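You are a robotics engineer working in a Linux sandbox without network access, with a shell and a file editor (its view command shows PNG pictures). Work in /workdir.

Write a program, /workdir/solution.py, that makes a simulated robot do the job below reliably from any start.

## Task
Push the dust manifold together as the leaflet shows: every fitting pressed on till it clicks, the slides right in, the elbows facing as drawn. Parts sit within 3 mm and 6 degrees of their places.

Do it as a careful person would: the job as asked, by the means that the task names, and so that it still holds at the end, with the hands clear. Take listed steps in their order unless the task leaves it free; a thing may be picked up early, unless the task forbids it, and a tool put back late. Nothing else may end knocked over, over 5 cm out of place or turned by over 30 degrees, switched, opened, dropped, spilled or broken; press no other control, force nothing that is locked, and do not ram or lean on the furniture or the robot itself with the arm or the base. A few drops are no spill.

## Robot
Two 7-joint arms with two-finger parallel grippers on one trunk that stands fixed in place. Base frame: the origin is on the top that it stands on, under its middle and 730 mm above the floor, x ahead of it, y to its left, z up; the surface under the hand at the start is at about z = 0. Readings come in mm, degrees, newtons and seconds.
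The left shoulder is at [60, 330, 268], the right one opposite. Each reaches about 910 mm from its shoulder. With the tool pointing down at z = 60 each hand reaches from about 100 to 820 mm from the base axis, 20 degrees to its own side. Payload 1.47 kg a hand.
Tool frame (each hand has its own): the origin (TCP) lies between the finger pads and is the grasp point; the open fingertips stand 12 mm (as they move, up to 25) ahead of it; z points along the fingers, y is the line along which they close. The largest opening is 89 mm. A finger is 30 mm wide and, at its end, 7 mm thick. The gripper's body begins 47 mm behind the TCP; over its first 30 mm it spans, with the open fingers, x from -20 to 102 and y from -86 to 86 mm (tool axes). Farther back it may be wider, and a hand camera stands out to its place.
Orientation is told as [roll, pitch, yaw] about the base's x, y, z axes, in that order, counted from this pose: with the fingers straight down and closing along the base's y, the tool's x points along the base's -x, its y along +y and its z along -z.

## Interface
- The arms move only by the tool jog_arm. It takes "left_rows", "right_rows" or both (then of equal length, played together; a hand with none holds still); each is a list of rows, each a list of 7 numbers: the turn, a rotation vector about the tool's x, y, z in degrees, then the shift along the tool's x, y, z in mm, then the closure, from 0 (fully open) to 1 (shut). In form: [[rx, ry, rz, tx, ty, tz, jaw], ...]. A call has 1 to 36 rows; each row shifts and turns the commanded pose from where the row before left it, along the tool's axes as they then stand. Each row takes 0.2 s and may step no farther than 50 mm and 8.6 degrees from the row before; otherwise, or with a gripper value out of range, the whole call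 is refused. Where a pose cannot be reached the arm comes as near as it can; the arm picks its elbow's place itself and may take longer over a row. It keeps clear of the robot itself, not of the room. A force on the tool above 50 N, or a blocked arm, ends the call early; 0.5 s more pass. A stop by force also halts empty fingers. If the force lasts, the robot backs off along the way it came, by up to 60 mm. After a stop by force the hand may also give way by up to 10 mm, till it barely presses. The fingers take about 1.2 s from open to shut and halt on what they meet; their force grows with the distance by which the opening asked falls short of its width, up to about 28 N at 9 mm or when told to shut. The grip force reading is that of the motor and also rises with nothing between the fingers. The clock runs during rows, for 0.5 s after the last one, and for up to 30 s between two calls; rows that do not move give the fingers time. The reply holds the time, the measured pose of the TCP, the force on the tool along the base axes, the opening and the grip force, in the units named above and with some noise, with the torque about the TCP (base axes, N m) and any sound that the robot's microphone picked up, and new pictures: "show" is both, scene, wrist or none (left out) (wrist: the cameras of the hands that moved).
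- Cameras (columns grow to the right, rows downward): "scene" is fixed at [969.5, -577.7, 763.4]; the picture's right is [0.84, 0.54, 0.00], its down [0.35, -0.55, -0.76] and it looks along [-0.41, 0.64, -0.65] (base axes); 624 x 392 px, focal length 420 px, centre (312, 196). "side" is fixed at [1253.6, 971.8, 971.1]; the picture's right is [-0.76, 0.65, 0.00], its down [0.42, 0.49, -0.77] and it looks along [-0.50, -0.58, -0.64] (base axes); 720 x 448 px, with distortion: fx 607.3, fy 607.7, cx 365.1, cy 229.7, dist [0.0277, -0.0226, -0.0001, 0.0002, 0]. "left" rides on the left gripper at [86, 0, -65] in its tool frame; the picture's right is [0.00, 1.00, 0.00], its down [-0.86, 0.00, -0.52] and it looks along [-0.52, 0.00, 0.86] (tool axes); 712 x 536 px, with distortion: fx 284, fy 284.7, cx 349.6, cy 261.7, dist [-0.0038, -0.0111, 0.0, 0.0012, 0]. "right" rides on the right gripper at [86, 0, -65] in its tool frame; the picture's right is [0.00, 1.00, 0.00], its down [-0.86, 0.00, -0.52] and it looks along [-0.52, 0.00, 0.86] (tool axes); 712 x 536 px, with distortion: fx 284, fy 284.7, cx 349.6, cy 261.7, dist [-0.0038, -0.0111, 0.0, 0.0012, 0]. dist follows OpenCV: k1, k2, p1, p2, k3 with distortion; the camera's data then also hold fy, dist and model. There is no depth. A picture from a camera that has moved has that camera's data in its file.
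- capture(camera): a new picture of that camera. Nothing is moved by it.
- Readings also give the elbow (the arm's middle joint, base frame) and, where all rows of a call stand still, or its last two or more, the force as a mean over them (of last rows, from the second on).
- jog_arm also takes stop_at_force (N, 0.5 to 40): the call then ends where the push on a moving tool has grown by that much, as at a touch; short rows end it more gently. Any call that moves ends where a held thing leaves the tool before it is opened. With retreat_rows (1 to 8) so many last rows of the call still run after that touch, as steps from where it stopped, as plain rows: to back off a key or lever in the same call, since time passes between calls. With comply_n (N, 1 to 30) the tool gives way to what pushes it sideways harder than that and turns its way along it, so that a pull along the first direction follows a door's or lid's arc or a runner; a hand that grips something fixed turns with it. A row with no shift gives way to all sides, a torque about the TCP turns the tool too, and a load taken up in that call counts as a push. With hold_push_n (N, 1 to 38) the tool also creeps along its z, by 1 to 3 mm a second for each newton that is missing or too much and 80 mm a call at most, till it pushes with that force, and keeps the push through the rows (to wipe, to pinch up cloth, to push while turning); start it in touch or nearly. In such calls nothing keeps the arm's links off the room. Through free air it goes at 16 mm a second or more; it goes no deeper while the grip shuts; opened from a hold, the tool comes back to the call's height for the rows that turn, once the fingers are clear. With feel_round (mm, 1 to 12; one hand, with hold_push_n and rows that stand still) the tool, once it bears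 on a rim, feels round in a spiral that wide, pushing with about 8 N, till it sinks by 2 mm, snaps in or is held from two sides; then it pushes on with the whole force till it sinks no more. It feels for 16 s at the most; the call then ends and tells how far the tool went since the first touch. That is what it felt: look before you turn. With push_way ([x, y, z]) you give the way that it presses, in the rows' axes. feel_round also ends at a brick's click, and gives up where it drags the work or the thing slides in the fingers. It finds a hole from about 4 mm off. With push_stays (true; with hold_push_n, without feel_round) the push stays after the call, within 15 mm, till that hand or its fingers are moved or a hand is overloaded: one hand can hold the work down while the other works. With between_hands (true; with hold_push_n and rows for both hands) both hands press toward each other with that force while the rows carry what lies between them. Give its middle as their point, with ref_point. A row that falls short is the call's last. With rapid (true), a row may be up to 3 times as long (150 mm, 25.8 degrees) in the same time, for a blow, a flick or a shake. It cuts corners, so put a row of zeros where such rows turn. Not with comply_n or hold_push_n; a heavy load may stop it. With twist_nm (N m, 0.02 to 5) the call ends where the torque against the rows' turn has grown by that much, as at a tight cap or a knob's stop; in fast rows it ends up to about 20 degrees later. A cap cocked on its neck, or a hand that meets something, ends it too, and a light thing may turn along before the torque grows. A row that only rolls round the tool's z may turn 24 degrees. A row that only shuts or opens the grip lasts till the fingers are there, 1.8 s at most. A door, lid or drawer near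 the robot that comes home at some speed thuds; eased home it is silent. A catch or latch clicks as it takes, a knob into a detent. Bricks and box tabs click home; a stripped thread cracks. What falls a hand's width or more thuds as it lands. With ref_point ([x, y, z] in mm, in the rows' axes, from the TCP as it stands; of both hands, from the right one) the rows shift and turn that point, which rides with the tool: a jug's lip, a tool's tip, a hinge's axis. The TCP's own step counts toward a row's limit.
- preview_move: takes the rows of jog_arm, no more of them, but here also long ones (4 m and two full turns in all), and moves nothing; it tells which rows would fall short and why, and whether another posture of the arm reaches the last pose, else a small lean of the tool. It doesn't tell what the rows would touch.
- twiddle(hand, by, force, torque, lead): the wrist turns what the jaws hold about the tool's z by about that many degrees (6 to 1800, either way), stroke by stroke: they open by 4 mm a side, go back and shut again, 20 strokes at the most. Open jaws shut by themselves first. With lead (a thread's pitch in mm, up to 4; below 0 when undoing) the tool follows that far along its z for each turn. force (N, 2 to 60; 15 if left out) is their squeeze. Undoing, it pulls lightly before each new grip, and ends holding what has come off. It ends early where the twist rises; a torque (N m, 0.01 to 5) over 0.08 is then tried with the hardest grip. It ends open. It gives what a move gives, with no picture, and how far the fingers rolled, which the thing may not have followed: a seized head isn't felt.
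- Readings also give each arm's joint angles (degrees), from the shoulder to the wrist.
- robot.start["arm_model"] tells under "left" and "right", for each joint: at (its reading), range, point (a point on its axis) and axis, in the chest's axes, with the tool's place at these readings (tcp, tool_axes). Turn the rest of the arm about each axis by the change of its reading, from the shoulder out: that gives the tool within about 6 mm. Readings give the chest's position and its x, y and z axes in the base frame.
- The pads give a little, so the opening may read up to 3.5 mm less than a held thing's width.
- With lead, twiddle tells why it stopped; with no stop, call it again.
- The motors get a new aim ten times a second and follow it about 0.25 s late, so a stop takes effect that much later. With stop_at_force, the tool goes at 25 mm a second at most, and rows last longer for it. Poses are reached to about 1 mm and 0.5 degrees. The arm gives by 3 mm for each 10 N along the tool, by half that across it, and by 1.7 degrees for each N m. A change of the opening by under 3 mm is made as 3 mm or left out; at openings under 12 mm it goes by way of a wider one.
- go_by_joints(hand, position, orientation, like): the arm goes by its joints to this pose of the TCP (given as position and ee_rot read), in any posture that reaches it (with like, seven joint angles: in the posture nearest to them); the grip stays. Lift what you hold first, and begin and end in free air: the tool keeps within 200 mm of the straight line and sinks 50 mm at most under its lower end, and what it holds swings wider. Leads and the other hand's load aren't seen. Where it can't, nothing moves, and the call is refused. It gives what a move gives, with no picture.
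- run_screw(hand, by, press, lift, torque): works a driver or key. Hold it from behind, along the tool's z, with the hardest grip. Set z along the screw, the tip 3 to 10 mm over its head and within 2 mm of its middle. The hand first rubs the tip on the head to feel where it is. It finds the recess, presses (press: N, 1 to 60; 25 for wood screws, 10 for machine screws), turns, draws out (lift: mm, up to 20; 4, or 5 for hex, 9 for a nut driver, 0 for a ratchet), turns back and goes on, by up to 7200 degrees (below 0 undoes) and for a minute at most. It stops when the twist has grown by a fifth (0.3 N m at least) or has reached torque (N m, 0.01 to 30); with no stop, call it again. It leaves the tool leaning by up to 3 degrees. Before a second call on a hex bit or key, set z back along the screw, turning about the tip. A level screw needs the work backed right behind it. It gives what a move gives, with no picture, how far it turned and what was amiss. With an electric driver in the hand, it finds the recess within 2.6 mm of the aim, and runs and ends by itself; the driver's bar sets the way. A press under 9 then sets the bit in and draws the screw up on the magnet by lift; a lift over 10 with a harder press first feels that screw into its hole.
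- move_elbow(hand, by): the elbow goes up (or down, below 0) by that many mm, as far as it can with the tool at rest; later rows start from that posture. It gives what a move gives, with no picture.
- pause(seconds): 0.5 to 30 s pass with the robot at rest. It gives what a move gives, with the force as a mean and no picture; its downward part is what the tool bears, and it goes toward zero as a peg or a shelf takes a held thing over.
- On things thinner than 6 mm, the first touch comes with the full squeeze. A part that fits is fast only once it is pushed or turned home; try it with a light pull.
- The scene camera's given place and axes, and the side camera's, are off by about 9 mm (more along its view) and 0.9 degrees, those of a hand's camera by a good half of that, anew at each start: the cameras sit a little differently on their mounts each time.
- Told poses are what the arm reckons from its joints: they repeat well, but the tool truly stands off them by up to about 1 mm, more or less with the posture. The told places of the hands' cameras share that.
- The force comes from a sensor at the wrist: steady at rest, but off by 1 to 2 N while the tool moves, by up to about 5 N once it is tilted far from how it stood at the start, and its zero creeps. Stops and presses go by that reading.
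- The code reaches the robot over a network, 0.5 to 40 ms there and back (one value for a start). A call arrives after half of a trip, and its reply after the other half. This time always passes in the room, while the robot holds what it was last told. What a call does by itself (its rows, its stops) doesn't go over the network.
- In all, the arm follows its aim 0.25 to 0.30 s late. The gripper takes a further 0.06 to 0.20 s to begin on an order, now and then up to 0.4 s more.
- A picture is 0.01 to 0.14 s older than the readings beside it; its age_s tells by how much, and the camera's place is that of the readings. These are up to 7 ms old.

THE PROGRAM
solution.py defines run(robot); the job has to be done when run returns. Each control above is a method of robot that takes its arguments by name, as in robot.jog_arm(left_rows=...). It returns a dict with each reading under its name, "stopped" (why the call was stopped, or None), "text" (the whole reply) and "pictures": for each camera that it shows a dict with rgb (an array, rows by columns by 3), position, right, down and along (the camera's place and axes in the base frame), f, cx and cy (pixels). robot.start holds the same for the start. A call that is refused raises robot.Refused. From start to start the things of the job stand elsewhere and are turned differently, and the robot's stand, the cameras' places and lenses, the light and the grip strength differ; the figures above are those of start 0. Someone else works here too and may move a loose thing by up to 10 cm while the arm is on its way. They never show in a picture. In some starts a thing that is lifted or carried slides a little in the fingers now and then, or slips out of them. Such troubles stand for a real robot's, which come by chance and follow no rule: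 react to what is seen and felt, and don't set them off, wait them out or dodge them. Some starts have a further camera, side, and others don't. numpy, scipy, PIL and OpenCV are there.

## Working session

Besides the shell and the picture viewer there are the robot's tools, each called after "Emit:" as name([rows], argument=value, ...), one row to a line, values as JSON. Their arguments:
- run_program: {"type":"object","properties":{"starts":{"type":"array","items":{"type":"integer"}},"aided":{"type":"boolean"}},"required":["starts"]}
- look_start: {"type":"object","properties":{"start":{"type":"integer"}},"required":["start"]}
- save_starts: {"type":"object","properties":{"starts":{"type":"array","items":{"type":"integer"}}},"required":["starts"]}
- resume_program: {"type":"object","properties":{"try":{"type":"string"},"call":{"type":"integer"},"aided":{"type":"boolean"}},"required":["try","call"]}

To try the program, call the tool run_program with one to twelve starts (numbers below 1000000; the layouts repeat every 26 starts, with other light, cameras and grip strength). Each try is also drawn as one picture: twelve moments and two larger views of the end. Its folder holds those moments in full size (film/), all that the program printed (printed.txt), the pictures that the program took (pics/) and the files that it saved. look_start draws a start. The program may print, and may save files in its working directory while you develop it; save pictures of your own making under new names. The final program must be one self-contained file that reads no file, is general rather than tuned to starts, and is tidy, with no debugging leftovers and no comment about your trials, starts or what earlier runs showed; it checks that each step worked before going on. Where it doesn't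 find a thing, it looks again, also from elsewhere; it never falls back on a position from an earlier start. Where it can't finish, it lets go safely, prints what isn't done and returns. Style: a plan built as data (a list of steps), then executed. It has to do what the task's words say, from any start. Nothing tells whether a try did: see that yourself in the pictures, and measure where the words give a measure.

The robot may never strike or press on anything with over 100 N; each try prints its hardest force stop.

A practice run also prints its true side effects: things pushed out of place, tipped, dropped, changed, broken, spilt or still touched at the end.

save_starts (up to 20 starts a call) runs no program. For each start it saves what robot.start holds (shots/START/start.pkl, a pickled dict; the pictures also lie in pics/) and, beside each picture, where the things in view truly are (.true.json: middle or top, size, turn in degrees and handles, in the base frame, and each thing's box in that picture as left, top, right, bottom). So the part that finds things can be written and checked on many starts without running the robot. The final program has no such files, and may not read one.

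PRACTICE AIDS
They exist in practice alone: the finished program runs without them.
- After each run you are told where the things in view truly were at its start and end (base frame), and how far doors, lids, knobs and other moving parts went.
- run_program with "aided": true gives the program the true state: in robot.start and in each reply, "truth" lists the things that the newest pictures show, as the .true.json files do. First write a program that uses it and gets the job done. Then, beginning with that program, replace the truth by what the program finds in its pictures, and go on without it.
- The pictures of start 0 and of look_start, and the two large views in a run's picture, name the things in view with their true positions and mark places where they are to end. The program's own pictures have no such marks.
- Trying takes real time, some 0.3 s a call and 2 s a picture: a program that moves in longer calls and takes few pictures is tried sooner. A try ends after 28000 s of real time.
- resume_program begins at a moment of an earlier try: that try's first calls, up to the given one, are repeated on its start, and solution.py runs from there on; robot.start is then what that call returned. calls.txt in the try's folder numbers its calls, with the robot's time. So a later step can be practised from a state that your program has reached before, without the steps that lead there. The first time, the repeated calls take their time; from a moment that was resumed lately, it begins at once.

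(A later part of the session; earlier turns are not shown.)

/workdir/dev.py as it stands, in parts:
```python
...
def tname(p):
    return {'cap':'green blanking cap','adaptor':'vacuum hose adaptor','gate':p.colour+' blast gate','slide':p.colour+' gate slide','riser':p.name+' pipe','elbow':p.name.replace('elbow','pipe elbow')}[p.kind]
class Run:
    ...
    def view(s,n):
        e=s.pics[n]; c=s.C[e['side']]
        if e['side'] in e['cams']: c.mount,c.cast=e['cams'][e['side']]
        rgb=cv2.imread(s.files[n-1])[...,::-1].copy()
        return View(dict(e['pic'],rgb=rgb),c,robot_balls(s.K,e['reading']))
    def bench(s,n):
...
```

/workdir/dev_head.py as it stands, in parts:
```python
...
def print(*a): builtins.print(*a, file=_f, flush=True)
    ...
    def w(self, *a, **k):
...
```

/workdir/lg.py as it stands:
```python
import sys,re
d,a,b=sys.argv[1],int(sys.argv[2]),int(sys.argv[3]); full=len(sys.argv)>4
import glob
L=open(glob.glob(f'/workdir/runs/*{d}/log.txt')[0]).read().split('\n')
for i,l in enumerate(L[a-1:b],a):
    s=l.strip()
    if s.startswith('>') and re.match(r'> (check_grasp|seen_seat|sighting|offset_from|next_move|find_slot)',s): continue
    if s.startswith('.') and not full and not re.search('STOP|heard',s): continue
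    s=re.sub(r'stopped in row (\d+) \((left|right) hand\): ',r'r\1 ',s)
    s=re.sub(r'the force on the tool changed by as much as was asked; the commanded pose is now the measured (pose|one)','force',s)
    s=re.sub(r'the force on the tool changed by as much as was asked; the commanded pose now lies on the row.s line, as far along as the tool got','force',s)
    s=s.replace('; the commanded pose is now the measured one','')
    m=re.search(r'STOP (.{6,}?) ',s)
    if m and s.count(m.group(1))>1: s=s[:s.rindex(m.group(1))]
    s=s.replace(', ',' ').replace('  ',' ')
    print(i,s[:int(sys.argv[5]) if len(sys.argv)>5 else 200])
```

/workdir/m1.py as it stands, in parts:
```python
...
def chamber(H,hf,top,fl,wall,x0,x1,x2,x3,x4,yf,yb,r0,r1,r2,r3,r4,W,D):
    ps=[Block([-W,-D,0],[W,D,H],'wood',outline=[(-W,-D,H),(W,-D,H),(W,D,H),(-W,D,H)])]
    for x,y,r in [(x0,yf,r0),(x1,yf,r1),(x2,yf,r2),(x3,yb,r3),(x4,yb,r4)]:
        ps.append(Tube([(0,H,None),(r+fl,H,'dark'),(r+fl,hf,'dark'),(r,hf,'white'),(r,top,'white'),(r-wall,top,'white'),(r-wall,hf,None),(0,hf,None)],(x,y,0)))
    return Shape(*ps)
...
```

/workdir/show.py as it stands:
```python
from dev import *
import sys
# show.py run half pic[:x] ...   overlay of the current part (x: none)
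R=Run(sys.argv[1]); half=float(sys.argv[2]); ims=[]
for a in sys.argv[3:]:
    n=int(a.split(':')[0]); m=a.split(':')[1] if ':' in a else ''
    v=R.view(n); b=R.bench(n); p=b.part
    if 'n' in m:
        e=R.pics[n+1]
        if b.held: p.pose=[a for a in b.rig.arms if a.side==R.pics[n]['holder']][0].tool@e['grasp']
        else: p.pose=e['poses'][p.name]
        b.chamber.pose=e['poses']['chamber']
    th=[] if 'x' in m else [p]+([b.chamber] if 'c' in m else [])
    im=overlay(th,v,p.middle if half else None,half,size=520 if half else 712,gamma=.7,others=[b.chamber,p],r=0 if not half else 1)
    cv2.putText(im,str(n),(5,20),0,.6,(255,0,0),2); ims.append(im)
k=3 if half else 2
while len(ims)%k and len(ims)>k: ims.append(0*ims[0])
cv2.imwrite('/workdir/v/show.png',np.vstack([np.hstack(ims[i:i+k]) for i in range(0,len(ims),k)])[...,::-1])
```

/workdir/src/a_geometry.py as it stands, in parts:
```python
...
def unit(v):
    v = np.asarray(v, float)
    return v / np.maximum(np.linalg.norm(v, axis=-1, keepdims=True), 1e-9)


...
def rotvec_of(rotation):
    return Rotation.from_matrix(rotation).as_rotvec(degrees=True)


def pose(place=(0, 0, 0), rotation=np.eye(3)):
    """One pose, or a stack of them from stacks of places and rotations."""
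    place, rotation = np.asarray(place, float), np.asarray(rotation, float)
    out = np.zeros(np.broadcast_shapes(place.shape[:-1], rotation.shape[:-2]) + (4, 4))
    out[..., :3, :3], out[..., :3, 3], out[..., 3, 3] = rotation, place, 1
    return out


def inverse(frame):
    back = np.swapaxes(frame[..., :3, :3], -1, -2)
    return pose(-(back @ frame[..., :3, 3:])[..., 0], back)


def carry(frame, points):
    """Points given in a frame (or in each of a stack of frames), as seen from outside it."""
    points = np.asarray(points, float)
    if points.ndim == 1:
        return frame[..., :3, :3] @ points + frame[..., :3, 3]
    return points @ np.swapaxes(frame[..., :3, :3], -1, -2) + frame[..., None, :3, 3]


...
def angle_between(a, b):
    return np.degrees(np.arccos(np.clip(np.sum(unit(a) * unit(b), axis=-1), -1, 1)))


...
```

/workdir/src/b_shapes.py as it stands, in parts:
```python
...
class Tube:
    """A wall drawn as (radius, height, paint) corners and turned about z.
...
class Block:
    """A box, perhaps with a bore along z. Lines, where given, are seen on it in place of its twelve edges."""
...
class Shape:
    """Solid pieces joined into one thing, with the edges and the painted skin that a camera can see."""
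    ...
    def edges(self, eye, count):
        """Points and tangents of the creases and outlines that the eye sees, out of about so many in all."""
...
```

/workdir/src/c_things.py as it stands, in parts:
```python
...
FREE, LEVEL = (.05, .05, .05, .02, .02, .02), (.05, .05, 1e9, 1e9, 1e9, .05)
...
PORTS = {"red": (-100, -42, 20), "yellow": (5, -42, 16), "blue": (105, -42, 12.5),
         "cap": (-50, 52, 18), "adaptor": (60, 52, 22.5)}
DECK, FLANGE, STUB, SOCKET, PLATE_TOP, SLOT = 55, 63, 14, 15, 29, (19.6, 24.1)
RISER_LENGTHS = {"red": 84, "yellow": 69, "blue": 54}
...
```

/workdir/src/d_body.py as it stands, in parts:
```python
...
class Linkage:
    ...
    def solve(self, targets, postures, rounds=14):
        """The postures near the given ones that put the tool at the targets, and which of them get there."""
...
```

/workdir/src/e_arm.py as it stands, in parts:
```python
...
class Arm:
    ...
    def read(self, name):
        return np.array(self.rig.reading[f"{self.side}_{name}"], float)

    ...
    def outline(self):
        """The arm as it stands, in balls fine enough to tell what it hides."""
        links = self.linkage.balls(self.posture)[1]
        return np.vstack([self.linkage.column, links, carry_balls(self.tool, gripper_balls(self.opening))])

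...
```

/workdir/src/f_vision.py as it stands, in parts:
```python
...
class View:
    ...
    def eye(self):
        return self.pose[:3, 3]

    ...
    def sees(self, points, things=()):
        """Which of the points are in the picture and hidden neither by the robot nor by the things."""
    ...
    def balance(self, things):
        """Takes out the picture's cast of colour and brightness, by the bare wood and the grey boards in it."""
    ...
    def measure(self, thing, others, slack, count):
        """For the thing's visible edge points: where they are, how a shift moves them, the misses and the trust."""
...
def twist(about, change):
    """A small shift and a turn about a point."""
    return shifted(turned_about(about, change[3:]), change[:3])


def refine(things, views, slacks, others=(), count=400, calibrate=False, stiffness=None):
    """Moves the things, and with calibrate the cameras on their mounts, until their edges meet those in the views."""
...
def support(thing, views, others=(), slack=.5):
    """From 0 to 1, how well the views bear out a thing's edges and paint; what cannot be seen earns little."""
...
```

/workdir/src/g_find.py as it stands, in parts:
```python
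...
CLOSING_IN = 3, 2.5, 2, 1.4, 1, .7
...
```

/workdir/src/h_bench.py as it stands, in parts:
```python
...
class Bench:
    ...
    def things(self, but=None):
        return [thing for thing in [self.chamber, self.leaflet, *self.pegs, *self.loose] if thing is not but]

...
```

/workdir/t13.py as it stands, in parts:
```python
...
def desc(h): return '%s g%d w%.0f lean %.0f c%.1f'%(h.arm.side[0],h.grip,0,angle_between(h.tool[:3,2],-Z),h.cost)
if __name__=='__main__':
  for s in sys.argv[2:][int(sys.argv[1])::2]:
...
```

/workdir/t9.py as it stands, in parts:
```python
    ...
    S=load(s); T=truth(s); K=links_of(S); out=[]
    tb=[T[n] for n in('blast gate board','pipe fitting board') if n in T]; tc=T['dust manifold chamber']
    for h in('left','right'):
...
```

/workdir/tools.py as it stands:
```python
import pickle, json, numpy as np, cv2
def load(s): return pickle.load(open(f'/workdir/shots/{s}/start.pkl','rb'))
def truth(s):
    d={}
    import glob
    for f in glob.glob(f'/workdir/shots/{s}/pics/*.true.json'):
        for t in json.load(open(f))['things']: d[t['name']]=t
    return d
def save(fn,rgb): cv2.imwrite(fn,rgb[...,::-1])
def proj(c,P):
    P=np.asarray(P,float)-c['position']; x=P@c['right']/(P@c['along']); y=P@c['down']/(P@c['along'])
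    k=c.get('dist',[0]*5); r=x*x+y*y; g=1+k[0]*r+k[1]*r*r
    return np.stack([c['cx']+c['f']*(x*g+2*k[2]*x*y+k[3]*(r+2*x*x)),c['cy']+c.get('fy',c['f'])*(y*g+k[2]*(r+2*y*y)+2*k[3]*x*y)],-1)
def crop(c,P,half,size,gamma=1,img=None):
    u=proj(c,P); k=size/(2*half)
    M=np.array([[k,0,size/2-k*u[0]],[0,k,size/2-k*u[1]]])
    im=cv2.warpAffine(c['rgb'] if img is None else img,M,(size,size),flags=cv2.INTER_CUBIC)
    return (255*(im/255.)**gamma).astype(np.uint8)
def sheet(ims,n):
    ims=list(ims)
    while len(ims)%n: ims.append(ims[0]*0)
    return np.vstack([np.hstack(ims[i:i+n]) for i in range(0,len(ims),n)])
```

View /workdir/v/show.png

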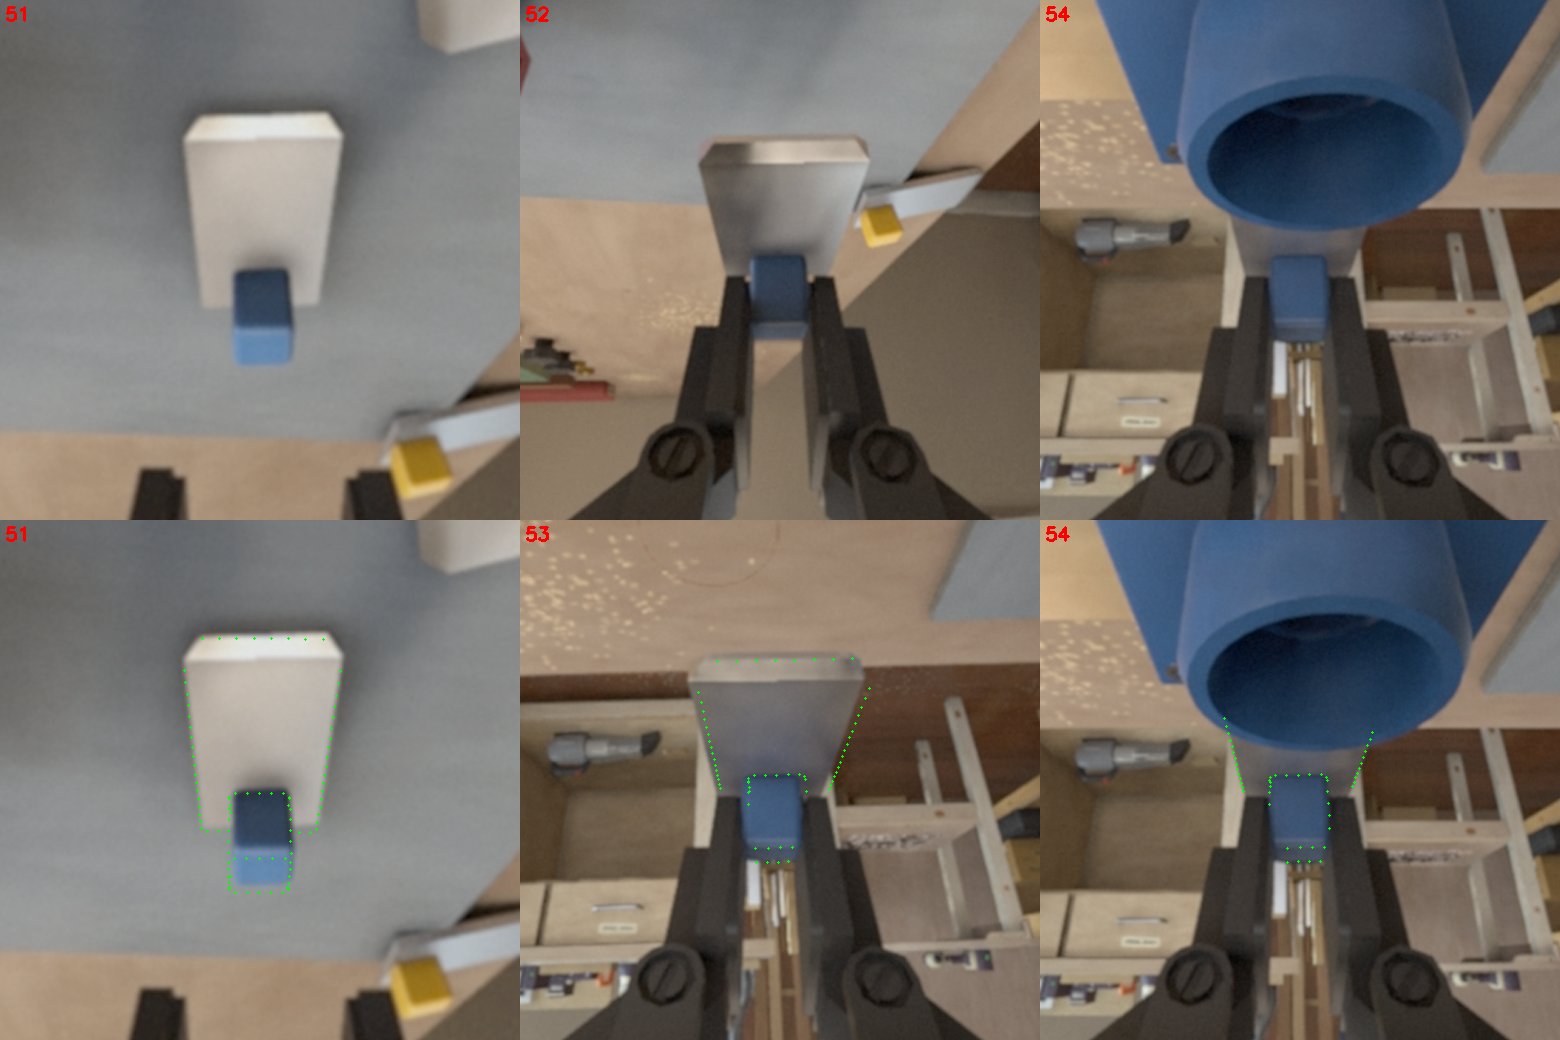

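```bash
cd /workdir && export OMP_NUM_THREADS=1 OPENBLAS_NUM_THREADS=1 && cat > t14.py <<'EOF'
from dev import *
import sys, collections
R=Run(sys.argv[1]); b=R.bench('adaptor'); cams=R.steps['adaptor']['cams']
T={}
for n in sorted(R.pics)[:22]:
    for t in R.pics[n]['truth'] or []: T[t['name']]=t
print({k:(v[0][:3,3],rotvec_of(v[0][:3,:3])) for k,v in cams.items()})
print('chamber',b.chamber.middle-T['dust manifold chamber']['centre'])
E=np.array([p.middle-T[tname(p)]['centre'] for p in b.parts.values()]); print('parts err mean',E.mean(0),'sd',E.std(0))
res=collections.defaultdict(list)
for n in range(1,22):
    e=R.pics[n]
    if e['side']=='scene': continue
    e['cams']=cams; v=R.view(n); v.balance([b.chamber,*b.boards])
    for p in [b.chamber,*b.parts.values()]:
        if v.sees(carry(p.pose,p.shape.hull),b.things(p)).mean()<(.9 if p is not b.chamber else .6) or np.linalg.norm(v.eye-p.middle)>400: continue
        f=replace(p,stiffness=FREE); refine([f],[v],(1.5,1,1,.7,.7,.5,.5),b.things(p),count=900)
        d=np.linalg.norm(v.eye-p.middle); k=100*(np.linalg.norm(v.eye-f.middle)/d-1)
        res[getattr(p,'kind','chamber '+e['side'])].append(k)
for k,x in res.items(): print(k,len(x),'depth %% median %.2f sd %.2f'%(np.median(x),np.std(x)))
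EOF
python t14.py 014_start119 > o0 & python t14.py 014_start104 > o1; wait; cat o0 o1; python -c "
import json;print(json.load(open('/workdir/runs/014_start119/pics/004_left.json')))"
```

```text
{'left': (array([ 2.18,  0.71, 10.03]), array([-0.02,  0.2 , -0.07])), 'right': (array([-2.08,  0.47,  4.36]), array([ 0.23, -0.07, -0.52]))}
chamber [ 0.59 -0.65 -0.5 ]
parts err mean [ 0.46 -0.4   0.27] sd [0.71 0.69 0.51]
elbow 16 depth % median -0.39 sd 0.58
riser 9 depth % median -0.09 sd 0.56
chamber right 3 depth % median -0.11 sd 0.05
cap 6 depth % median 2.83 sd 0.91
chamber left 1 depth % median -0.53 sd 0.00
adaptor 3 depth % median 0.72 sd 0.51
gate 12 depth % median -0.46 sd 1.22
slide 8 depth % median -0.92 sd 1.36
{'left': (array([-2.7 ,  0.65, -0.12]), array([-0.07,  0.17, -0.01])), 'right': (array([0.52, 2.71, 4.01]), array([ 0.57, -0.04,  0.12]))}
chamber [ 0.92 -0.51 -0.5 ]
parts err mean [ 0.54 -0.47 -0.59] sd [0.49 0.5  3.67]
riser 9 depth % median -0.32 sd 0.53
elbow 15 depth % median -0.08 sd 0.33
chamber right 5 depth % median -0.09 sd 0.06
chamber left 2 depth % median -0.24 sd 0.18
slide 12 depth % median -0.17 sd 0.77
cap 3 depth % median 3.50 sd 0.59
adaptor 5 depth % median 1.05 sd 0.88
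gate 8 depth % median 0.28 sd 0.68
{'position': [374.4, 496.8, 413.9], 'right': [0.6491, 0.7607, 0.0002], 'down': [0.6504, -0.5551, 0.5186], 'along': [0.3947, -0.3365, -0.855], 'f': 284.0, 'cx': 349.6, 'cy': 261.7, 'fy': 284.7, 'dist': [-0.0038, -0.0111, 0.0, 0.0012, 0], 'model': 'radial', 'age_s': 0.039}
```

```bash
cd /workdir && export OMP_NUM_THREADS=1 OPENBLAS_NUM_THREADS=1 && python lg.py 014_start119 124 182 f | grep PIC | awk '{print $5}' | tr '\n' ' '; python lg.py 014_start119 284 292 f | grep PIC | awk '{print $5}' | tr '\n' ' '; python show.py 014_start119 36 30:n 31:n 32:n 35:x 48:n 49:n
```

```text
30 31 32 33 34 35 36 49 50 Traceback (most recent call last):
  File "/workdir/show.py", line 14, in <module>
    im=overlay(th,v,p.middle if half else None,half,size=520 if half else 712,gamma=.7,others=[b.chamber,p],r=0 if not half else 1)
                    ^^^^^^^^
  File "/workdir/src/c_things.py", line 26, in middle
    return carry(self.pose, self.shape.middle)
  File "/workdir/src/a_geometry.py", line 56, in carry
    return frame[..., :3, :3] @ points + frame[..., :3, 3]
           ~~~~~^^^^^^^^^^^^^
TypeError: 'NoneType' object is not subscriptable
```

View /workdir/v/show.png

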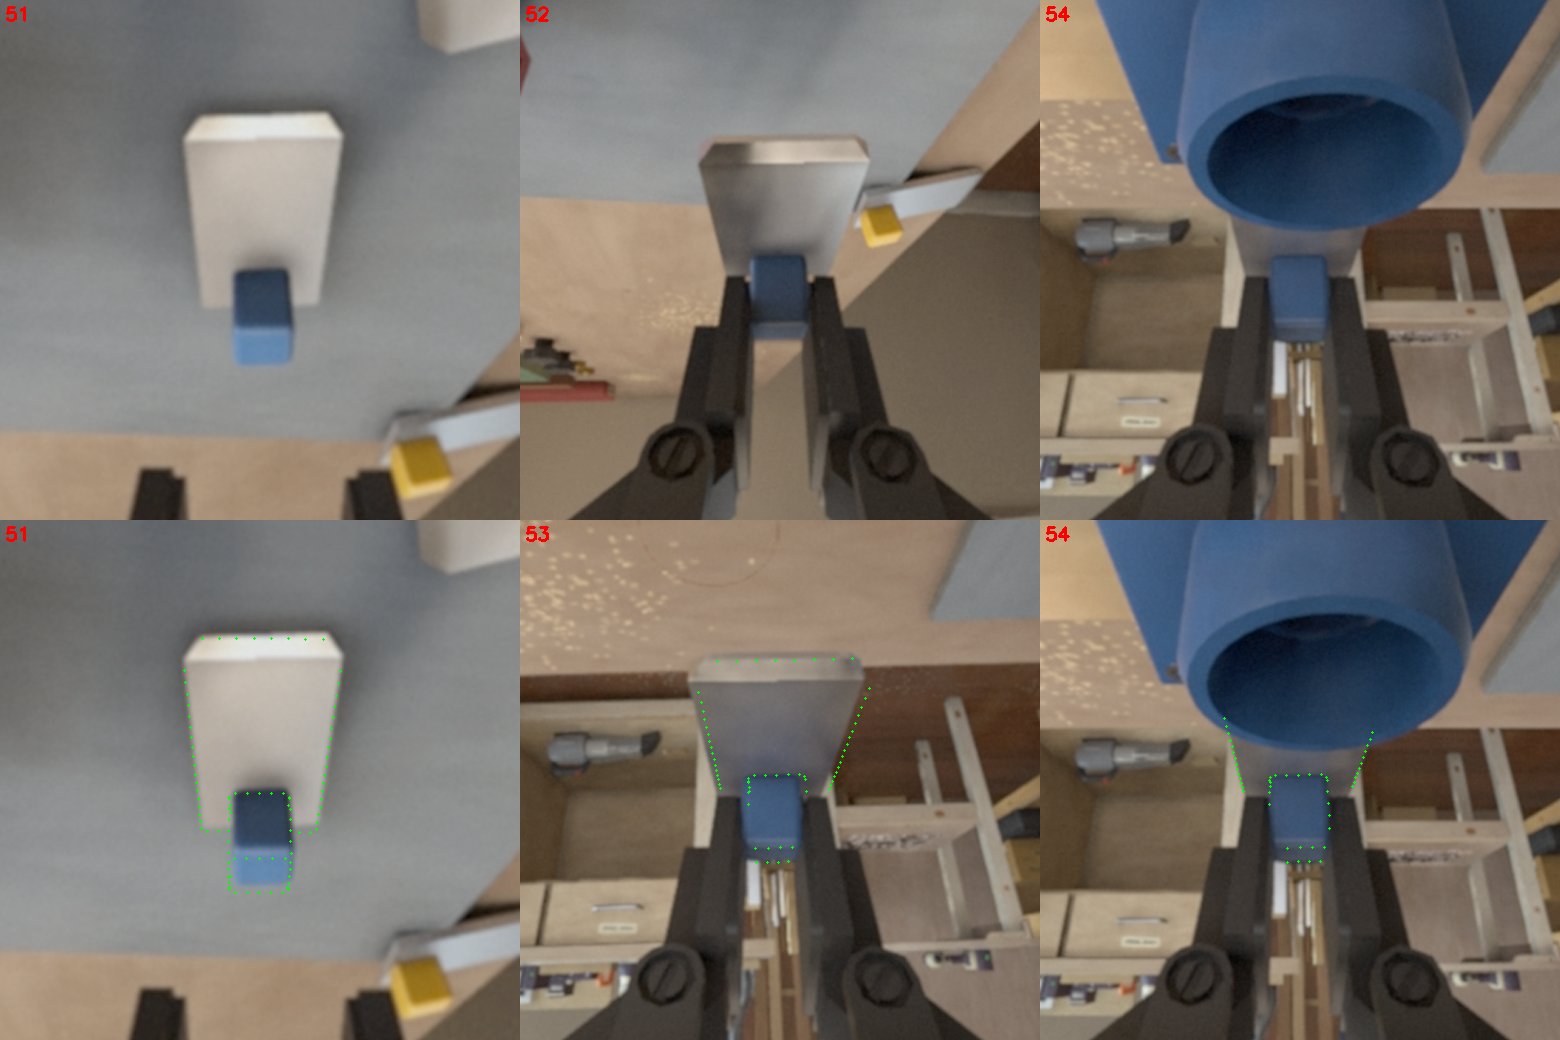

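```bash
cd /workdir && export OMP_NUM_THREADS=1 OPENBLAS_NUM_THREADS=1 && cat > m4.py <<'EOF'
from dev import *
import sys
def cap(r,q): return Shape(Tube([(0,STUB,"green"),(r+1,STUB,"green"),(r+1,0,"green"),(q['r0'],0,"green"),(q['r0'],q['h'],"green"),(0,q['h'],None)]))
def adaptor(r,q): return Shape(Tube([(r+1,STUB,"dark"),(q['ri'],0,"dark"),(q['r0'],0,"dark"),(q['r0'],q['h1'],"dark"),(q['r2'],q['h2'],"dark"),(q['r3'],q['h3'],"dark"),(q['r4'],q['h4'],"dark"),(q['r5'],q['h4'],"dark"),(q['r5'],41,None),(20.5,STUB,None)]))
def gate(r,q,paint):
    return Shape(Tube([(r+1,STUB,paint),(r+q['ri'],0,paint),(r+q['r0'],0,paint),(r+q['r0'],q['h1'],None),(r,q['h1'],None),(r+q['rs'],q['h2'],paint),(r+q['rs'],q['h3'],paint),(r+q['rb'],q['h3'],paint),(r+q['rb'],q['h2'],None),(r+q['rb'],STUB,None)]),
                 Block((-r-q['x'],-r-q['y'],q['h1']),(r+q['x'],r+q['y'],q['h2']),paint,bore=r+q['rb']))
def slide(r,q,paint):
    side,end=r+q['side'],r+q['end']; t=q['t']
    edge=[(-side,-end,t),(side,-end,t),(side,end-q['tl'],t),(side-q['tw'],end,q['tz']),(q['tw']-side,end,q['tz']),(-side,end-q['tl'],t),(-side,-end,t)]
    return Shape(Block((-side,-end,0),(side,end,t),"any",lines=[edge,[(side,end-q['tl'],t),(-side,end-q['tl'],t)]]),Block((-q['kx'],q['k0']-end,t),(q['kx'],q['k1']-end,q['kz']),paint))
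def riser(r,q,paint):
    L=RISER_LENGTHS[paint]+q['L']; rs=r+q['rs']
    return Shape(Tube([(r+1,STUB,"white"),(r+q['ri'],0,"white"),(r+q['r0'],0,"white"),(r+q['r0'],q['h1'],"white"),(rs,q['h2'],"white"),(rs,q['h3'],paint),(rs,q['h4'],"white"),(rs,L,"white"),(r+q['rb'],L,"any"),(r+q['rb'],32,None),(r+q['rb'],STUB,None)]))
def elbow(r,q,paint):
    ring=q['hb']+(r+q['br'])*np.pi/2; rs=r+q['rs']; a=ring+q['a']; e=ring+q['e']
    return Shape(Tube([(r+1,STUB,"grey"),(r+q['ri'],0,"grey"),(r+q['r0'],0,"grey"),(r+q['r0'],q['h1'],"grey"),(rs,q['h2'],"grey"),(rs,a,"dark"),(r+q['rr'],a,"dark"),(r+q['rr'],e,"dark"),(r+q['rb'],e,"dark"),(r+q['rb'],ring,None),(r+q['rb'],STUB,None)],bend=(q['hb'],r+q['br'])))
B={'cap':(lambda r,q,c:cap(r,q),dict(r0=21.5,h=20)),'adaptor':(lambda r,q,c:adaptor(r,q),dict(ri=23.5,r0=26,h1=15,r2=23,h2=17,r3=16.8,h3=42,r4=16.5,h4=66,r5=14.3)),
 'gate':(gate,dict(ri=1,r0=3.5,h1=14.5,h2=29,h3=43,rs=0,rb=-2.3,x=8,y=8)),'slide':(slide,dict(side=2,end=17,t=4.2,tl=4,tw=2,tz=2,kx=7,k0=.5,k1=16,kz=22)),
 'riser':(riser,dict(L=0,rs=0,ri=1,r0=3.5,h1=15,h2=20,h3=22.4,h4=32,rb=-2.5)),'elbow':(elbow,dict(hb=19,br=3,rs=0,a=-.4,e=11.6,ri=1,r0=3.5,h1=15,h2=19,rr=1.5,rb=-3))}
def instances(runs,kind):
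    out=[]
    for d in runs:
        R=Run(d); first=list(R.steps)[0]; cams=R.steps[first]['cams']; b=R.bench(first); cache={}
        def V(n):
            if n not in cache: R.pics[n]['cams']=cams; cache[n]=R.view(n)
            return cache[n]
        sv=[n for n,e in R.pics.items() if 'survey' in e['stack'] and e['side']!='scene']
        for p in b.parts.values():
            if p.kind!=kind or p.pose is None: continue
            ns=list(sv)
            for n,e in R.pics.items():
                if e['part']==p.name:
                    if e['stack'][-1] in('confirm','sighting'): ns.append(n)
                    if e['stack'][-1]!='confirm': break
            vs=[V(n) for n in ns]; vs=[v for v in vs if np.linalg.norm(v.eye-p.middle)<380 and v.sees(carry(p.pose,p.shape.hull),b.things(p)).mean()>.7]
            if len(vs)>2 and support(p,vs,b.things(p),1)>.36: out.append((replace(p),vs,b.things(p)))
            later=[s for s,e in R.steps.items() if p.name in e['fitted']]
            if later:
                ns=[n for n,e in R.pics.items() if p.name in e['fitted'] and e['side']!='scene'][:70]; b2=R.bench(later[0]); q=replace(p,pose=b2.chamber.pose@p.seat)
                ns=[n for n in ns if np.linalg.norm(np.array(R.pics[n]['pic']['position'])-q.middle)<300 and abs(R.pics[n]['poses']['chamber']-b2.chamber.pose)[:3,3].max()<2 and not R.pics[n]['holder']]
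                vs=[v for v in map(V,ns) if v.sees(carry(q.pose,q.shape.hull)).mean()>.9][:10]
                if len(vs)>2 and kind in('cap','adaptor'): out.append((q,vs,[b.chamber]))
    return out
def fit(kind,runs):
    build,q=B[kind]; names=list(q); inst=instances(runs,kind); K=len(names)
    for slack in (1.2,1,.8,.6,.5,.4,.4,.35):
        S={}
        for p,_,_ in inst:
            if p.name not in S: S[p.name]=[build(p.radius,q,p.colour)]+[build(p.radius,dict(q,**{k:q[k]+.25}),p.colour) for k in names]
            p.shape=S[p.name][0]
        H=np.eye(K)*2; g=np.zeros(K); back=[]
        for p,vs,oth in inst:
            A=[];m=[];w=[]; N=K+6+3*len(vs)
            for j,v in enumerate(vs):
                P,pull,miss,tr=v.measure(p,oth,slack,3000); L=carry(inverse(p.pose),P); eye=carry(inverse(p.pose),v.eye); a=np.zeros((len(P),N))
                if not len(P): continue
                E0,T0=p.shape.edges(eye,3000); T0=T0[cKDTree(E0).query(L)[1]]
                for k,s in enumerate(S[p.name][1:]):
                    E,T=s.edges(eye,3000); idx=cKDTree(E).query(L,6)[1]; dv=E[idx]-L[:,None]; Tm=unit(T[idx]+T0[:,None]*np.sign(np.sum(T[idx]*T0[:,None],2))[...,None])
                    dv-=Tm*np.sum(dv*Tm,2,keepdims=True); c=np.linalg.norm(dv,axis=2)+9*(abs(np.sum(T[idx]*T0[:,None],2))<.9); i=c.argmin(1); ar=np.arange(len(L)); dv=dv[ar,i]*(c[ar,i]<.5)[:,None]
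                    a[:,k]=np.sum(pull*(dv@p.pose[:3,:3].T),1)/.25
                a[:,K:K+6]=np.hstack([pull,np.radians(np.cross(P-p.middle,pull))]); a[:,K+6+3*j:K+9+3*j]=pull
                A.append(a);m.append(miss);w.append(tr/(1+miss**2/.6)**2)
            A=np.vstack(A);m=np.concatenate(m);w=np.concatenate(w); h=(A.T*w)@A+np.diag([0]*K+[.05]*6+[25]*(3*len(vs))); r=(A.T*w)@m
            hi=np.linalg.inv(h[K:,K:]); H+=h[:K,:K]-h[:K,K:]@hi@h[K:,:K]; g+=r[:K]-h[:K,K:]@hi@r[K:]; back.append((hi@r[K:],hi@h[K:,:K]))
        d=np.linalg.solve(H,g)
        for (p,_,_),(x,M) in zip(inst,back): p.pose=twist(p.middle,(x-M@d)[:6])@p.pose
        for k,x in zip(names,d): q[k]+=x
    sd=np.sqrt(np.diag(np.linalg.inv(H)))
    print(kind,len(inst),sum(len(i[1]) for i in inst),' '.join('%s %.2f(%.2f)'%(k,q[k],s) for k,s in zip(names,sd)),flush=True)
if __name__=='__main__':
    for k in sys.argv[1].split(','): fit(k,sys.argv[2:])
EOF
(timeout 550 python m4.py cap,adaptor,slide,elbow 014_start119 014_start104 > o0 2>&1 &  timeout 550 python m4.py gate,riser 014_start119 014_start104 > o1 2>&1; wait); tail -5 o0 o1
```

```text
tail: option used in invalid context -- 5
```

```bash
cd /workdir && cat o0 o1 | tail -20
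```

```text
cap 3 19 r0 20.95(0.05) h 19.47(0.22)
adaptor 0 0 ri 23.50(0.71) r0 26.00(0.71) h1 15.00(0.71) r2 23.00(0.71) h2 17.00(0.71) r3 16.80(0.71) h3 42.00(0.71) r4 16.50(0.71) h4 66.00(0.71) r5 14.30(0.71)
slide 2 10 side 2.36(0.05) end 17.23(0.12) t 4.48(0.44) tl 3.96(0.23) tw 2.00(0.71) tz 2.59(0.49) kx 6.58(0.08) k0 1.26(0.21) k1 16.42(0.21) kz 21.14(0.47)
elbow 6 27 hb 19.24(0.19) br 2.94(0.15) rs 0.01(0.07) a -0.10(0.14) e 11.86(0.14) ri 1.45(0.08) r0 3.32(0.05) h1 15.31(0.10) h2 19.09(0.12) rr 1.66(0.05) rb -2.97(0.09)
gate 4 23 ri 1.05(0.26) r0 3.60(0.21) h1 13.86(0.36) h2 27.80(0.34) h3 42.36(0.34) rs -0.31(0.04) rb -3.51(0.05) x 8.11(0.04) y 8.21(0.04)
riser 4 21 L 0.30(0.10) rs 0.14(0.04) ri 2.06(0.36) r0 3.46(0.05) h1 15.54(0.12) h2 19.27(0.14) h3 22.71(0.10) h4 31.90(0.10) rb -2.68(0.07)
```

```bash
cd /workdir && export OMP_NUM_THREADS=1 OPENBLAS_NUM_THREADS=1 && python - <<'EOF'
s=open('m4.py').read()
s=s.replace("support(p,vs,b.things(p),1)>.36","abs(p.middle-TT[tname(p)]['centre']).max()<3 and abs(angle_between(p.pose[:3,2],Z)-TT[tname(p)]['tilt'])<6")
s=s.replace("        sv=[n for","        TT={t['name']:t for n in range(21,0,-1) for t in R.pics[n]['truth'] or []}\n        sv=[n for")
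s=s.replace("            later=[","""            for n in [n for n,e in R.pics.items() if e['part']==p.name and e['holder'] and e['stack'][-1]=='check_grasp'][:3]:
                h=R.bench(n).held; v=V(n); refine([h],[v],CLOSING_IN)
                t=[t for t in R.pics[n]['truth'] if t['name']==tname(p)]
                if t and abs(h.middle-t[0]['centre']).max()<4: out.append((h,[v],[b.chamber]))
            later=[""")
s=s.replace("if len(vs)>2 and kind in('cap','adaptor')","if len(vs)>2 and kind in('cap','adaptor','gate')")
s=s.replace("dict(r0=21.5,h=20)","dict(r0=21,h=20)").replace("h2=29,h3=43,rs=0,rb=-2.3","h2=28.5,h3=42.5,rs=0,rb=-3").replace("h3=42,r4","h3=44,r4")
open('m4.py','w').write(s)
EOF
(timeout 550 python m4.py adaptor,cap,slide 014_start119 014_start104 > o0 2>&1 &  timeout 550 python m4.py gate,riser 014_start119 014_start104 > o1 2>&1; wait); cat o0 o1 | tail; python - <<'EOF'
import pickle
S,LOG,T=pickle.load(open('/workdir/runs/013_start113/log.pkl','rb'))
print({k:v['size'] for k,v in T.items()})
EOF
```

```text
adaptor 8 17 ri 23.17(0.10) r0 25.35(0.06) h1 14.84(0.11) r2 21.95(0.10) h2 18.62(0.18) r3 17.31(0.10) h3 43.14(0.34) r4 16.36(0.08) h4 65.87(0.11) r5 14.66(0.08)
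cap 9 25 r0 20.73(0.04) h 19.87(0.12)
slide 7 15 side 2.35(0.05) end 17.25(0.12) t 4.27(0.41) tl 3.97(0.23) tw 2.00(0.71) tz 2.66(0.43) kx 6.59(0.07) k0 1.25(0.20) k1 16.33(0.20) kz 21.38(0.42)
gate 10 29 ri 1.49(0.20) r0 3.31(0.08) h1 14.38(0.14) h2 28.72(0.14) h3 43.12(0.14) rs -0.25(0.04) rb -3.50(0.04) x 8.04(0.04) y 8.18(0.04)
riser 7 24 L 0.29(0.10) rs 0.15(0.04) ri 1.30(0.11) r0 3.46(0.05) h1 15.53(0.12) h2 19.28(0.14) h3 22.70(0.10) h4 31.91(0.10) rb -2.68(0.07)
{'dust manifold chamber': [300.0, 180.0, 77.0], 'red gate slide': [44.0, 74.0, 22.0], 'yellow gate slide': [36.0, 66.0, 22.0], 'blue gate slide': [29.0, 59.0, 22.0], 'red blast gate': [56.0, 56.0, 43.0], 'large riser pipe': [47.0, 47.0, 84.0], 'large pipe elbow': [58.0, 47.0, 64.0], 'yellow blast gate': [48.0, 48.0, 43.0], 'medium riser pipe': [39.0, 39.0, 69.0], 'medium pipe elbow': [39.0, 50.0, 56.0], 'blue blast gate': [41.0, 41.0, 43.0], 'small riser pipe': [32.0, 32.0, 54.0], 'small pipe elbow': [43.0, 32.0, 49.0], 'green blanking cap': [43.0, 43.0, 20.0], 'vacuum hose adaptor': [52.0, 52.0, 66.0], 'manifold leaflet': [420.0, 193.0, 265.0], 'pipe fitting board': [250.0, 310.0, 22.0], 'blast gate board': [250.0, 310.0, 9.0]}
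```

```bash
cd /workdir && export OMP_NUM_THREADS=1 OPENBLAS_NUM_THREADS=1 && cat > m5.py <<'EOF'
import m4,sys
from m4 import *
def chamber(r,q,c):
    box=Block((-q['X'],-q['Y'],0),(q['X'],q['Y'],DECK),("any","any","wood"),lines=[outline(q['X'],q['Y'],DECK)]); T=[]
    for k in PORTS:
        x,y,r=q[k+'x'],q[k+'y'],q[k+'r']
        T.append(Tube([(0,DECK,None),(r+q['f'],DECK,"dark"),(r+q['f'],q['F'],"dark"),(r,q['F'],"white"),(r,q['S'],"white"),(r-q['w'],q['S'],"any"),(r-q['w'],q['F'],None),(0,q['F'],None)],(x,y,0)))
    return Shape(box,*T)
q=dict(X=150,Y=90,f=6,F=63,S=77,w=2.7)
for k,(x,y,r) in PORTS.items(): q.update({k+'x':x,k+'y':y,k+'r':r})
B['chamber']=(chamber,q)
def inst(runs,kind):
    out=[]
    for d in runs:
        R=Run(d); cams=R.steps['adaptor']['cams']; b=R.bench('adaptor'); vs=[]
        for n,e in R.pics.items():
            if 'tour' in e['stack'] and 'survey' in e['stack']: e['cams']=cams; vs.append(R.view(n))
        p=b.chamber; p.radius=0; p.colour=''; out.append((p,[v for v in vs if np.linalg.norm(v.eye-p.middle)<330],[]))
    return out
m4.instances=inst
fit('chamber',sys.argv[1:])
EOF
timeout 550 python m5.py 014_start119 014_start104; grep -h -A3 "stop=6" runs/014_start1*/log.txt | grep -o "w 1[0-9]\.[0-9]" | sort | uniq -c | tr '\n' ' '; python lg.py 014_start104 1655 1760
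```

```text
chamber 2 16 X 149.52(0.12) Y 89.59(0.07) f 6.04(0.03) F 62.22(0.08) S 76.65(0.07) w 2.78(0.03) redx -99.72(0.10) redy -42.18(0.07) redr 19.72(0.03) yellowx 5.39(0.08) yellowy -42.19(0.06) yellowr 15.81(0.03) bluex 105.21(0.12) bluey -42.12(0.08) bluer 12.17(0.05) capx -49.78(0.09) capy 51.72(0.06) capr 17.78(0.03) adaptorx 60.29(0.09) adaptory 51.77(0.07) adaptorr 22.28(0.03)
     10 w 14.1       2 w 14.5 1655 > fit small riser
1656 > confirm small riser
1661 < confirm 0.59 0.25 0.18 0.25 0.23 0.26 0.24 True err [-0.2 -0.3 -0.3] tilt 97.9/97 yaw -36.5/-6.0
1663 < next_move 6.0 l32/17 l32/56 r25/35 r25/15 cpu 3
1664 > pick_up
1669 < sighting 0.55 [0. 0.3 0.2] [-0.3 0.1 -0. ]
1678 < check_grasp 0.37 0.37 [-0.1 0.7 0.3] [ 0. -0.5 0. ] err [-0.3 0.9 0.4] tilt 97.5/97 yaw 175.8/-6.0
1679 > hand_over
1685 < check_grasp 0.18 0.18 [0. 0. 0.] [0. 0. 0.] err [ 1. 0. -0.] tilt 41.4/41 yaw -78.4/102.0
1686 . #1221 2529s jog r [216.6 -602.4 390.2] F [1.1 -0.2 -0.2] w 36.0  heard: thud
1690 < sighting 0.46 [ 0.4 -0.5 -1.6] [-0.5 -0.7 -0. ]
1699 < check_grasp 0.12 0.12 [0. 0. 0.] [0. 0. 0.] err [-0.6 0.3 -1.5] tilt 40.6/41 yaw 26.3/102.0
1702 > seat
1706 < check_grasp 0.12 0.11 [0. 0. 0.] [0. 0. 0.] err [ 0.2 -0.2 -1.9] tilt 0.3/1 yaw 72.3/163.0
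1708 < seen_seat 0.44 [0.1 0.2 0.6] tilt 0.0
1710 > press_on
1713 < check_grasp 0.11 0.11 [0. 0. 0.] [0. 0. 0.] err [-0.5 0.3 -1.4] tilt 0.4/1 yaw 72.3/163.0
1715 < seen_seat 0.46 [0. 0.1 0.2] tilt 0.3
1727 < seen_seat 0.49 [0. 0.5 0.5] tilt 0.0
1728 < offset_from_seat 0.49 0.59 3.9 mm 2.4 deg err [ 0.8 -0.9 -2. ] tilt 0.0/0 yaw 87.9/163.0
1729 > press_home
1736 < seen_seat 0.58 [-0.1 0.4 0.3] tilt 0.4
1741 . #1255 2588s jog l [490.4 237.7 173.1] F [0.3 -0.8 0.5] w 14.7 stop=4 STOP r8 force 
1742 . #1256 2592s jog l [491.2 237.3 171.6] F [-8.9 1.8 24.5] w 15.7 stop=34  heard: snap
1747 < seen_seat 0.62 [-0.2 0.2 0.2] tilt 0.3
1748 < offset_from_seat 0.62 0.59 0.6 mm 0.5 deg err [ 0.8 -0.9 -0. ] tilt 0.0/0 yaw 87.9/163.0
1749 < fit  cpu 6
1750 > fit small elbow
1751 > confirm small elbow
1756 < confirm 0.55 0.61 True err [-0.5 0.3 0.7] tilt 104.0/105 yaw -101.8/-103.0
1758 < next_move 4.3 l32/3 l32/71 r28/24 r28/21 cpu 4
1759 > pick_up
```

```bash
cd /workdir && python - <<'EOF'
from dev import *
R=Run('014_start104'); last=None; T0={}
for n,e in R.pics.items():
    for t in e['truth'] or []:
        o=T0.get(t['name'])
        if o and t['name'] in('dust manifold chamber','red blast gate','large riser pipe','medium riser pipe') and (np.linalg.norm(np.subtract(t['centre'],o[1]['centre']))>1.5): print(t['name'],'pic',o[0],'->',n,'call',e['calls'],o[1]['centre'],t['centre'],t['tilt'],e['stack'][-2:],e['part'])
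        T0[t['name']]=(n,t)
EOF
python lg.py 014_start104 676 725 | cut -c1-150; python lg.py 014_start104 862 871 f | cut -c1-150
```

```text
red blast gate pic 90 -> 91 call 273 [451.0, -187.0, 31.0] [504.0, -211.0, 31.0] 0 ['fit', 'confirm'] adaptor
dust manifold chamber pic 116 -> 117 call 386 [443.0, 136.0, 39.0] [443.0, 134.0, 39.0] 0 ['fit', 'offset_from_seat'] adaptor
dust manifold chamber pic 498 -> 499 call 1370 [443.0, 134.0, 39.0] [438.0, 138.0, 39.0] 0 ['fit', 'confirm'] small elbow
dust manifold chamber pic 526 -> 527 call 1433 [438.0, 138.0, 39.0] [468.0, 181.0, 41.0] 1 ['fit', 'confirm'] small elbow
676 > confirm blue slide
683 < confirm 0.59 0.57 0.61 True err [ 0.3 -1.1 0.9] tilt 0.7/0 yaw 80.7/81.0
685 < next_move 4.3 r14/30 r14/30
686 > pick_up
692 < sighting 0.58 [ 0.7 0.1 -0. ] [ 0. -0.  0.3]
700 < check_grasp 0.31 0.32 [-0.4 6.4 -6.5] [ 9.2 -0.  0.2] err [-3.5 0.2 -6.2] tilt 8.8/1 yaw 81.1/81.0
701 > seat
706 < check_grasp 0.33 0.34 [ 0.4 0.5 -7.8] [-3.7 -0.5 0.5] err [ -3.8 -0.4 -13.8] tilt 3.7/9 yaw 88.3/88.0
708 < seen_seat 0.50 [-0.4 0.6 0.3] tilt 1.2
710 > slide_in
713 < check_grasp 0.27 0.28 [-0. -0.9 8.9] [ 4.  0. -1.6] err [-2.9 -0.1 -5.8] tilt 2.8/6 yaw 86.3/88.0
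715 < seen_seat 0.38 [1.7 3.5 3. ] tilt 0.6
721 < check_grasp 0.30 0.30 [ -0.1  2.7 -10.3] [ 0.4 -0.4 1.8] err [ -4.7 -0.1 -15.2] tilt 1.2/9 yaw 89.7/89.0
723 < seen_seat 0.40 [1.1 3.2 1.9] tilt 1.1
862 . #542 1025s jog r [546.0 236.6 137.1] F [1.3 1.3 0.8] w 14.1
863 . #543 1027s jog r [567.4 235.3 136.9] F [0.6 1.1 0.5] w 14.1
864 . #544 1028s jog r [567.6 235.8 134.4] F [0.7 0.7 0.5] w 14.1
865 !! HALT slide_in the blue slide does not go into its slot 0.26 0.43 0.26 0.27 0.46 0.25 0.27 0.40
866 > let_go
867 > set_down
868 . #545 1031s go_ r [704.1 -112.6 631.9] F [-0.2 1.0 -1.9] w 14.1 dq 1
869 REFUSED go_by_joints go_by_joints was refused: it found no way there; nothing moved
870 !! HALT set_down go_by_joints was refused: it found no way there; nothing moved
871 > fit blue slide
```

```bash
cd /workdir && python lg.py 014_start104 1765 1800 | cut -c1-150; python lg.py 014_start104 2004 2015 f | cut -c1-150;  python lg.py 014_start104 1893 1900 f | cut -c1-150
```

```text
1773 < check_grasp 0.43 [0.1 0.2 1.8] [ 0.9 -0.9 0.5] err [-1.8 0.4 0. ] tilt 105.1/106 yaw -103.4/-104.0
1774 > hand_over
1779 < check_grasp 0.18 0.18 [0. 0. 0.] [0. 0. 0.] err [ 0.5 -0.6 2. ] tilt 41.0/42 yaw 31.3/31.0
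1784 < sighting 0.50 [ 0.5 0. -0.8] [ 0.7 0.8 -0.7]
1794 < check_grasp 0.62 [ 0.9 -2.8 -0.9] [-4.1 -1.7 0.4] err [ 0.6 -1.2 -0.4] tilt 37.4/42 yaw 30.4/31.0
1798 > seat
2004 < next_move 3.7 l32/2 l32/55 r28/39 r28/21 cpu 4
2005 > pick_up
2006 . #1438 3075s go_ l [598.5 333.6 107.5] F [1.6 -0.8 -0.1] w 42.4 dq 1
2008 . #1439 PIC 530 left
2009 < sighting 0.54 [-0.1 0. -0. ] [ 0.1 0.4 -0.1]
2010 . #1440 3075s jog l [598.4 333.6 106.4] F [1.6 -0.7 -0.1] w 42.4
2011 . #1441 3076s jog l [599.7 333.3 107.2] F [1.9 -1.0 -0.3] w 42.4
2012 . #1442 3077s jog l [598.8 333.5 107.3] F [1.7 -0.9 -0.4] w 42.4
2013 . #1443 3080s jog l [597.7 332.9 75.4] F [1.6 -0.9 1.0] w 42.9 stop=6 STOP r13 force 
2014 . #1444 3084s jog l [599.6 333.9 141.2] F [1.7 -0.8 -0.2] w 42.4 stop=8
2015 !! HALT pick_up the small elbow could not be gripped 0.54
1893 > pick_up
1894 . #1349 2817s jog l [645.8 258.6 148.1] F [1.5 -0.9 -0.3] w 42.4
1895 . #1350 2819s go_ l [566.7 346.0 177.7] F [1.5 -1.0 -0.2] w 42.4 dq 1
1896 . #1351 2820s go_ l [509.3 318.2 144.1] F [1.5 -1.0 -0.4] w 42.4 dq 5
1898 . #1352 PIC 491 left
1899 !! HALT sighting the small elbow is not where it was 0.06
1900 > let_go
```

```bash
cd /workdir && python lg.py 014_start104 1798 1892 | grep -v "seen_seat" | cut -c1-140; grep -n "#136[5-9]\|#1370\|#142[6-9]\|#143[0-3]" runs/014_start104/log.txt | tr -s ' ' | cut -c1-150
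```

```text
1798 > seat
1802 < check_grasp 0.61 [-1.2 -2.1 0.2] [-1.1 0. -0.1] err [ 2.5 -0.1 0.8] tilt 1.1/4 yaw 87.8/88.0
1806 > press_on
1809 < check_grasp 0.62 [ 0.4 -0.5 -0.6] [-1.4 -0.4 -0.3] err [ 1.8 -0.9 0.3] tilt 1.6/5 yaw 87.4/88.0
1815 . #1297 2666s jog r [487.4 256.7 198.1] F [1.3 -0.9 -0.6] w 28.8 stop=5 STOP r11 force 
1816 . #1298 2679s jog r [489.4 263.7 182.2] F [0.5 -1.7 -0.6] w 28.5 hold=12 feel=4 STOP r5 it sank and bears again or is held from two sid
1826 < offset_from_seat 0.41 0.17 inf mm inf deg err [ 0.1 -7.4 -5.8] tilt 0.0/15 yaw 88.0/85.0
1827 > press_home
1845 < offset_from_seat 0.56 0.23 inf mm inf deg err [-0.9 -7.4 -4.8] tilt 0.0/17 yaw 88.0/82.0
1846 > confirm small elbow
1853 < confirm 0.08 0.30 0.30 0.28 0.29 0.50 0.49 0.15 False err [ -38.  62.5 -123.8] tilt 35.6/17 yaw -91.9/82.0
1854 > confirm small elbow
1861 < confirm 0.22 0.22 0.19 0.19 0.17 0.20 0.20 0.16 False err [ 14.7  70. -134.8] tilt 66.2/17 yaw -93.8/82.0 cpu 10
1862 > confirm small elbow
1870 < confirm 0.20 0.19 0.21 0.21 0.21 0.21 0.07 0.17 False err [-117.1  60.7 -137.7] tilt 90.1/17 yaw -91.7/82.0 cpu 11
1871 > confirm small elbow
1879 < confirm 0.18 0.13 0.25 0.24 0.25 0.24 0.10 0.61 True err [ 145.4  7. -141.8] tilt 101.6/17 yaw -6.9/82.0 cpu 11
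1881 < next_move NONE
1882 > let_go
1883 > confirm small elbow
1890 < confirm 0.16 0.19 0.14 0.24 0.28 0.10 0.38 0.61 True err [ 29.4 27.7 -64.1] tilt 49.1/17 yaw -157.3/82.0 cpu 10
1892 < next_move 3.4 l32/42 l32/15
1916: . #1365 PIC 497 left
1919: . #1366 2869s go_ l [521.2, 267.2, 201.2] F [1.4, -0.7, -0.6] w 42.4 dq 4 
1920: . #1367 PIC 498 left
1921: . #1368 2873s go_ l [521.8, 248.5, 234.0] F [1.5, -1.1, -0.5] w 42.4 dq 1 
1922: . #1369 2876s go_ l [505.8, 195.3, 201.1] F [1.2, -0.9, -0.8] w 42.4 dq 0 
1923: . #1370 PIC 499 left
1988: . #1426 3035s go_ l [430.5, 266.1, 253.2] F [1.7, -0.8, -0.3] w 42.4 dq 1 
1989: . #1427 3039s go_ l [419.9, 150.9, 203.9] F [1.6, -0.9, -0.3] w 42.4 dq 6 
1990: . #1428 PIC 525 left
1991: . #1429 3042s go_ l [427.7, 227.7, 206.3] F [1.7, -0.6, -0.3] w 42.4 dq 1 
1992: . #1430 PIC 526 left
1995: . #1431 3056s go_ l [514.8, 336.3, 203.1] F [-1.0, -8.7, 14.0] w 44.0 dq 16 
1996: . #1432 3058s go_ l [538.4, 545.0, 163.2] F [1.6, -0.7, -0.1] w 42.4 dq 1 
1997: . #1433 PIC 527 left
```

```bash
cd /workdir && export OMP_NUM_THREADS=1 OPENBLAS_NUM_THREADS=1 && P=$(python lg.py 014_start104 1679 1716 f | grep PIC | awk '{print $5}' | tr '\n' ' '); Q=$(python lg.py 014_start104 1790 1826 f | grep PIC | awk '{print $5}' | tr '\n' ' '); echo $P / $Q; set -- $P; A="$1 $3 $5"; set -- $Q; python show.py 014_start104 50 $A $1:n $3:n $4 && python -c "
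import cv2;i=cv2.imread('/workdir/v/show.png');cv2.imwrite('/workdir/v/show.png',cv2.resize(i,None,fx=.7,fy=.7,interpolation=cv2.INTER_AREA))"
```

```text
456 457 458 459 460 / 470 471 472 473
```

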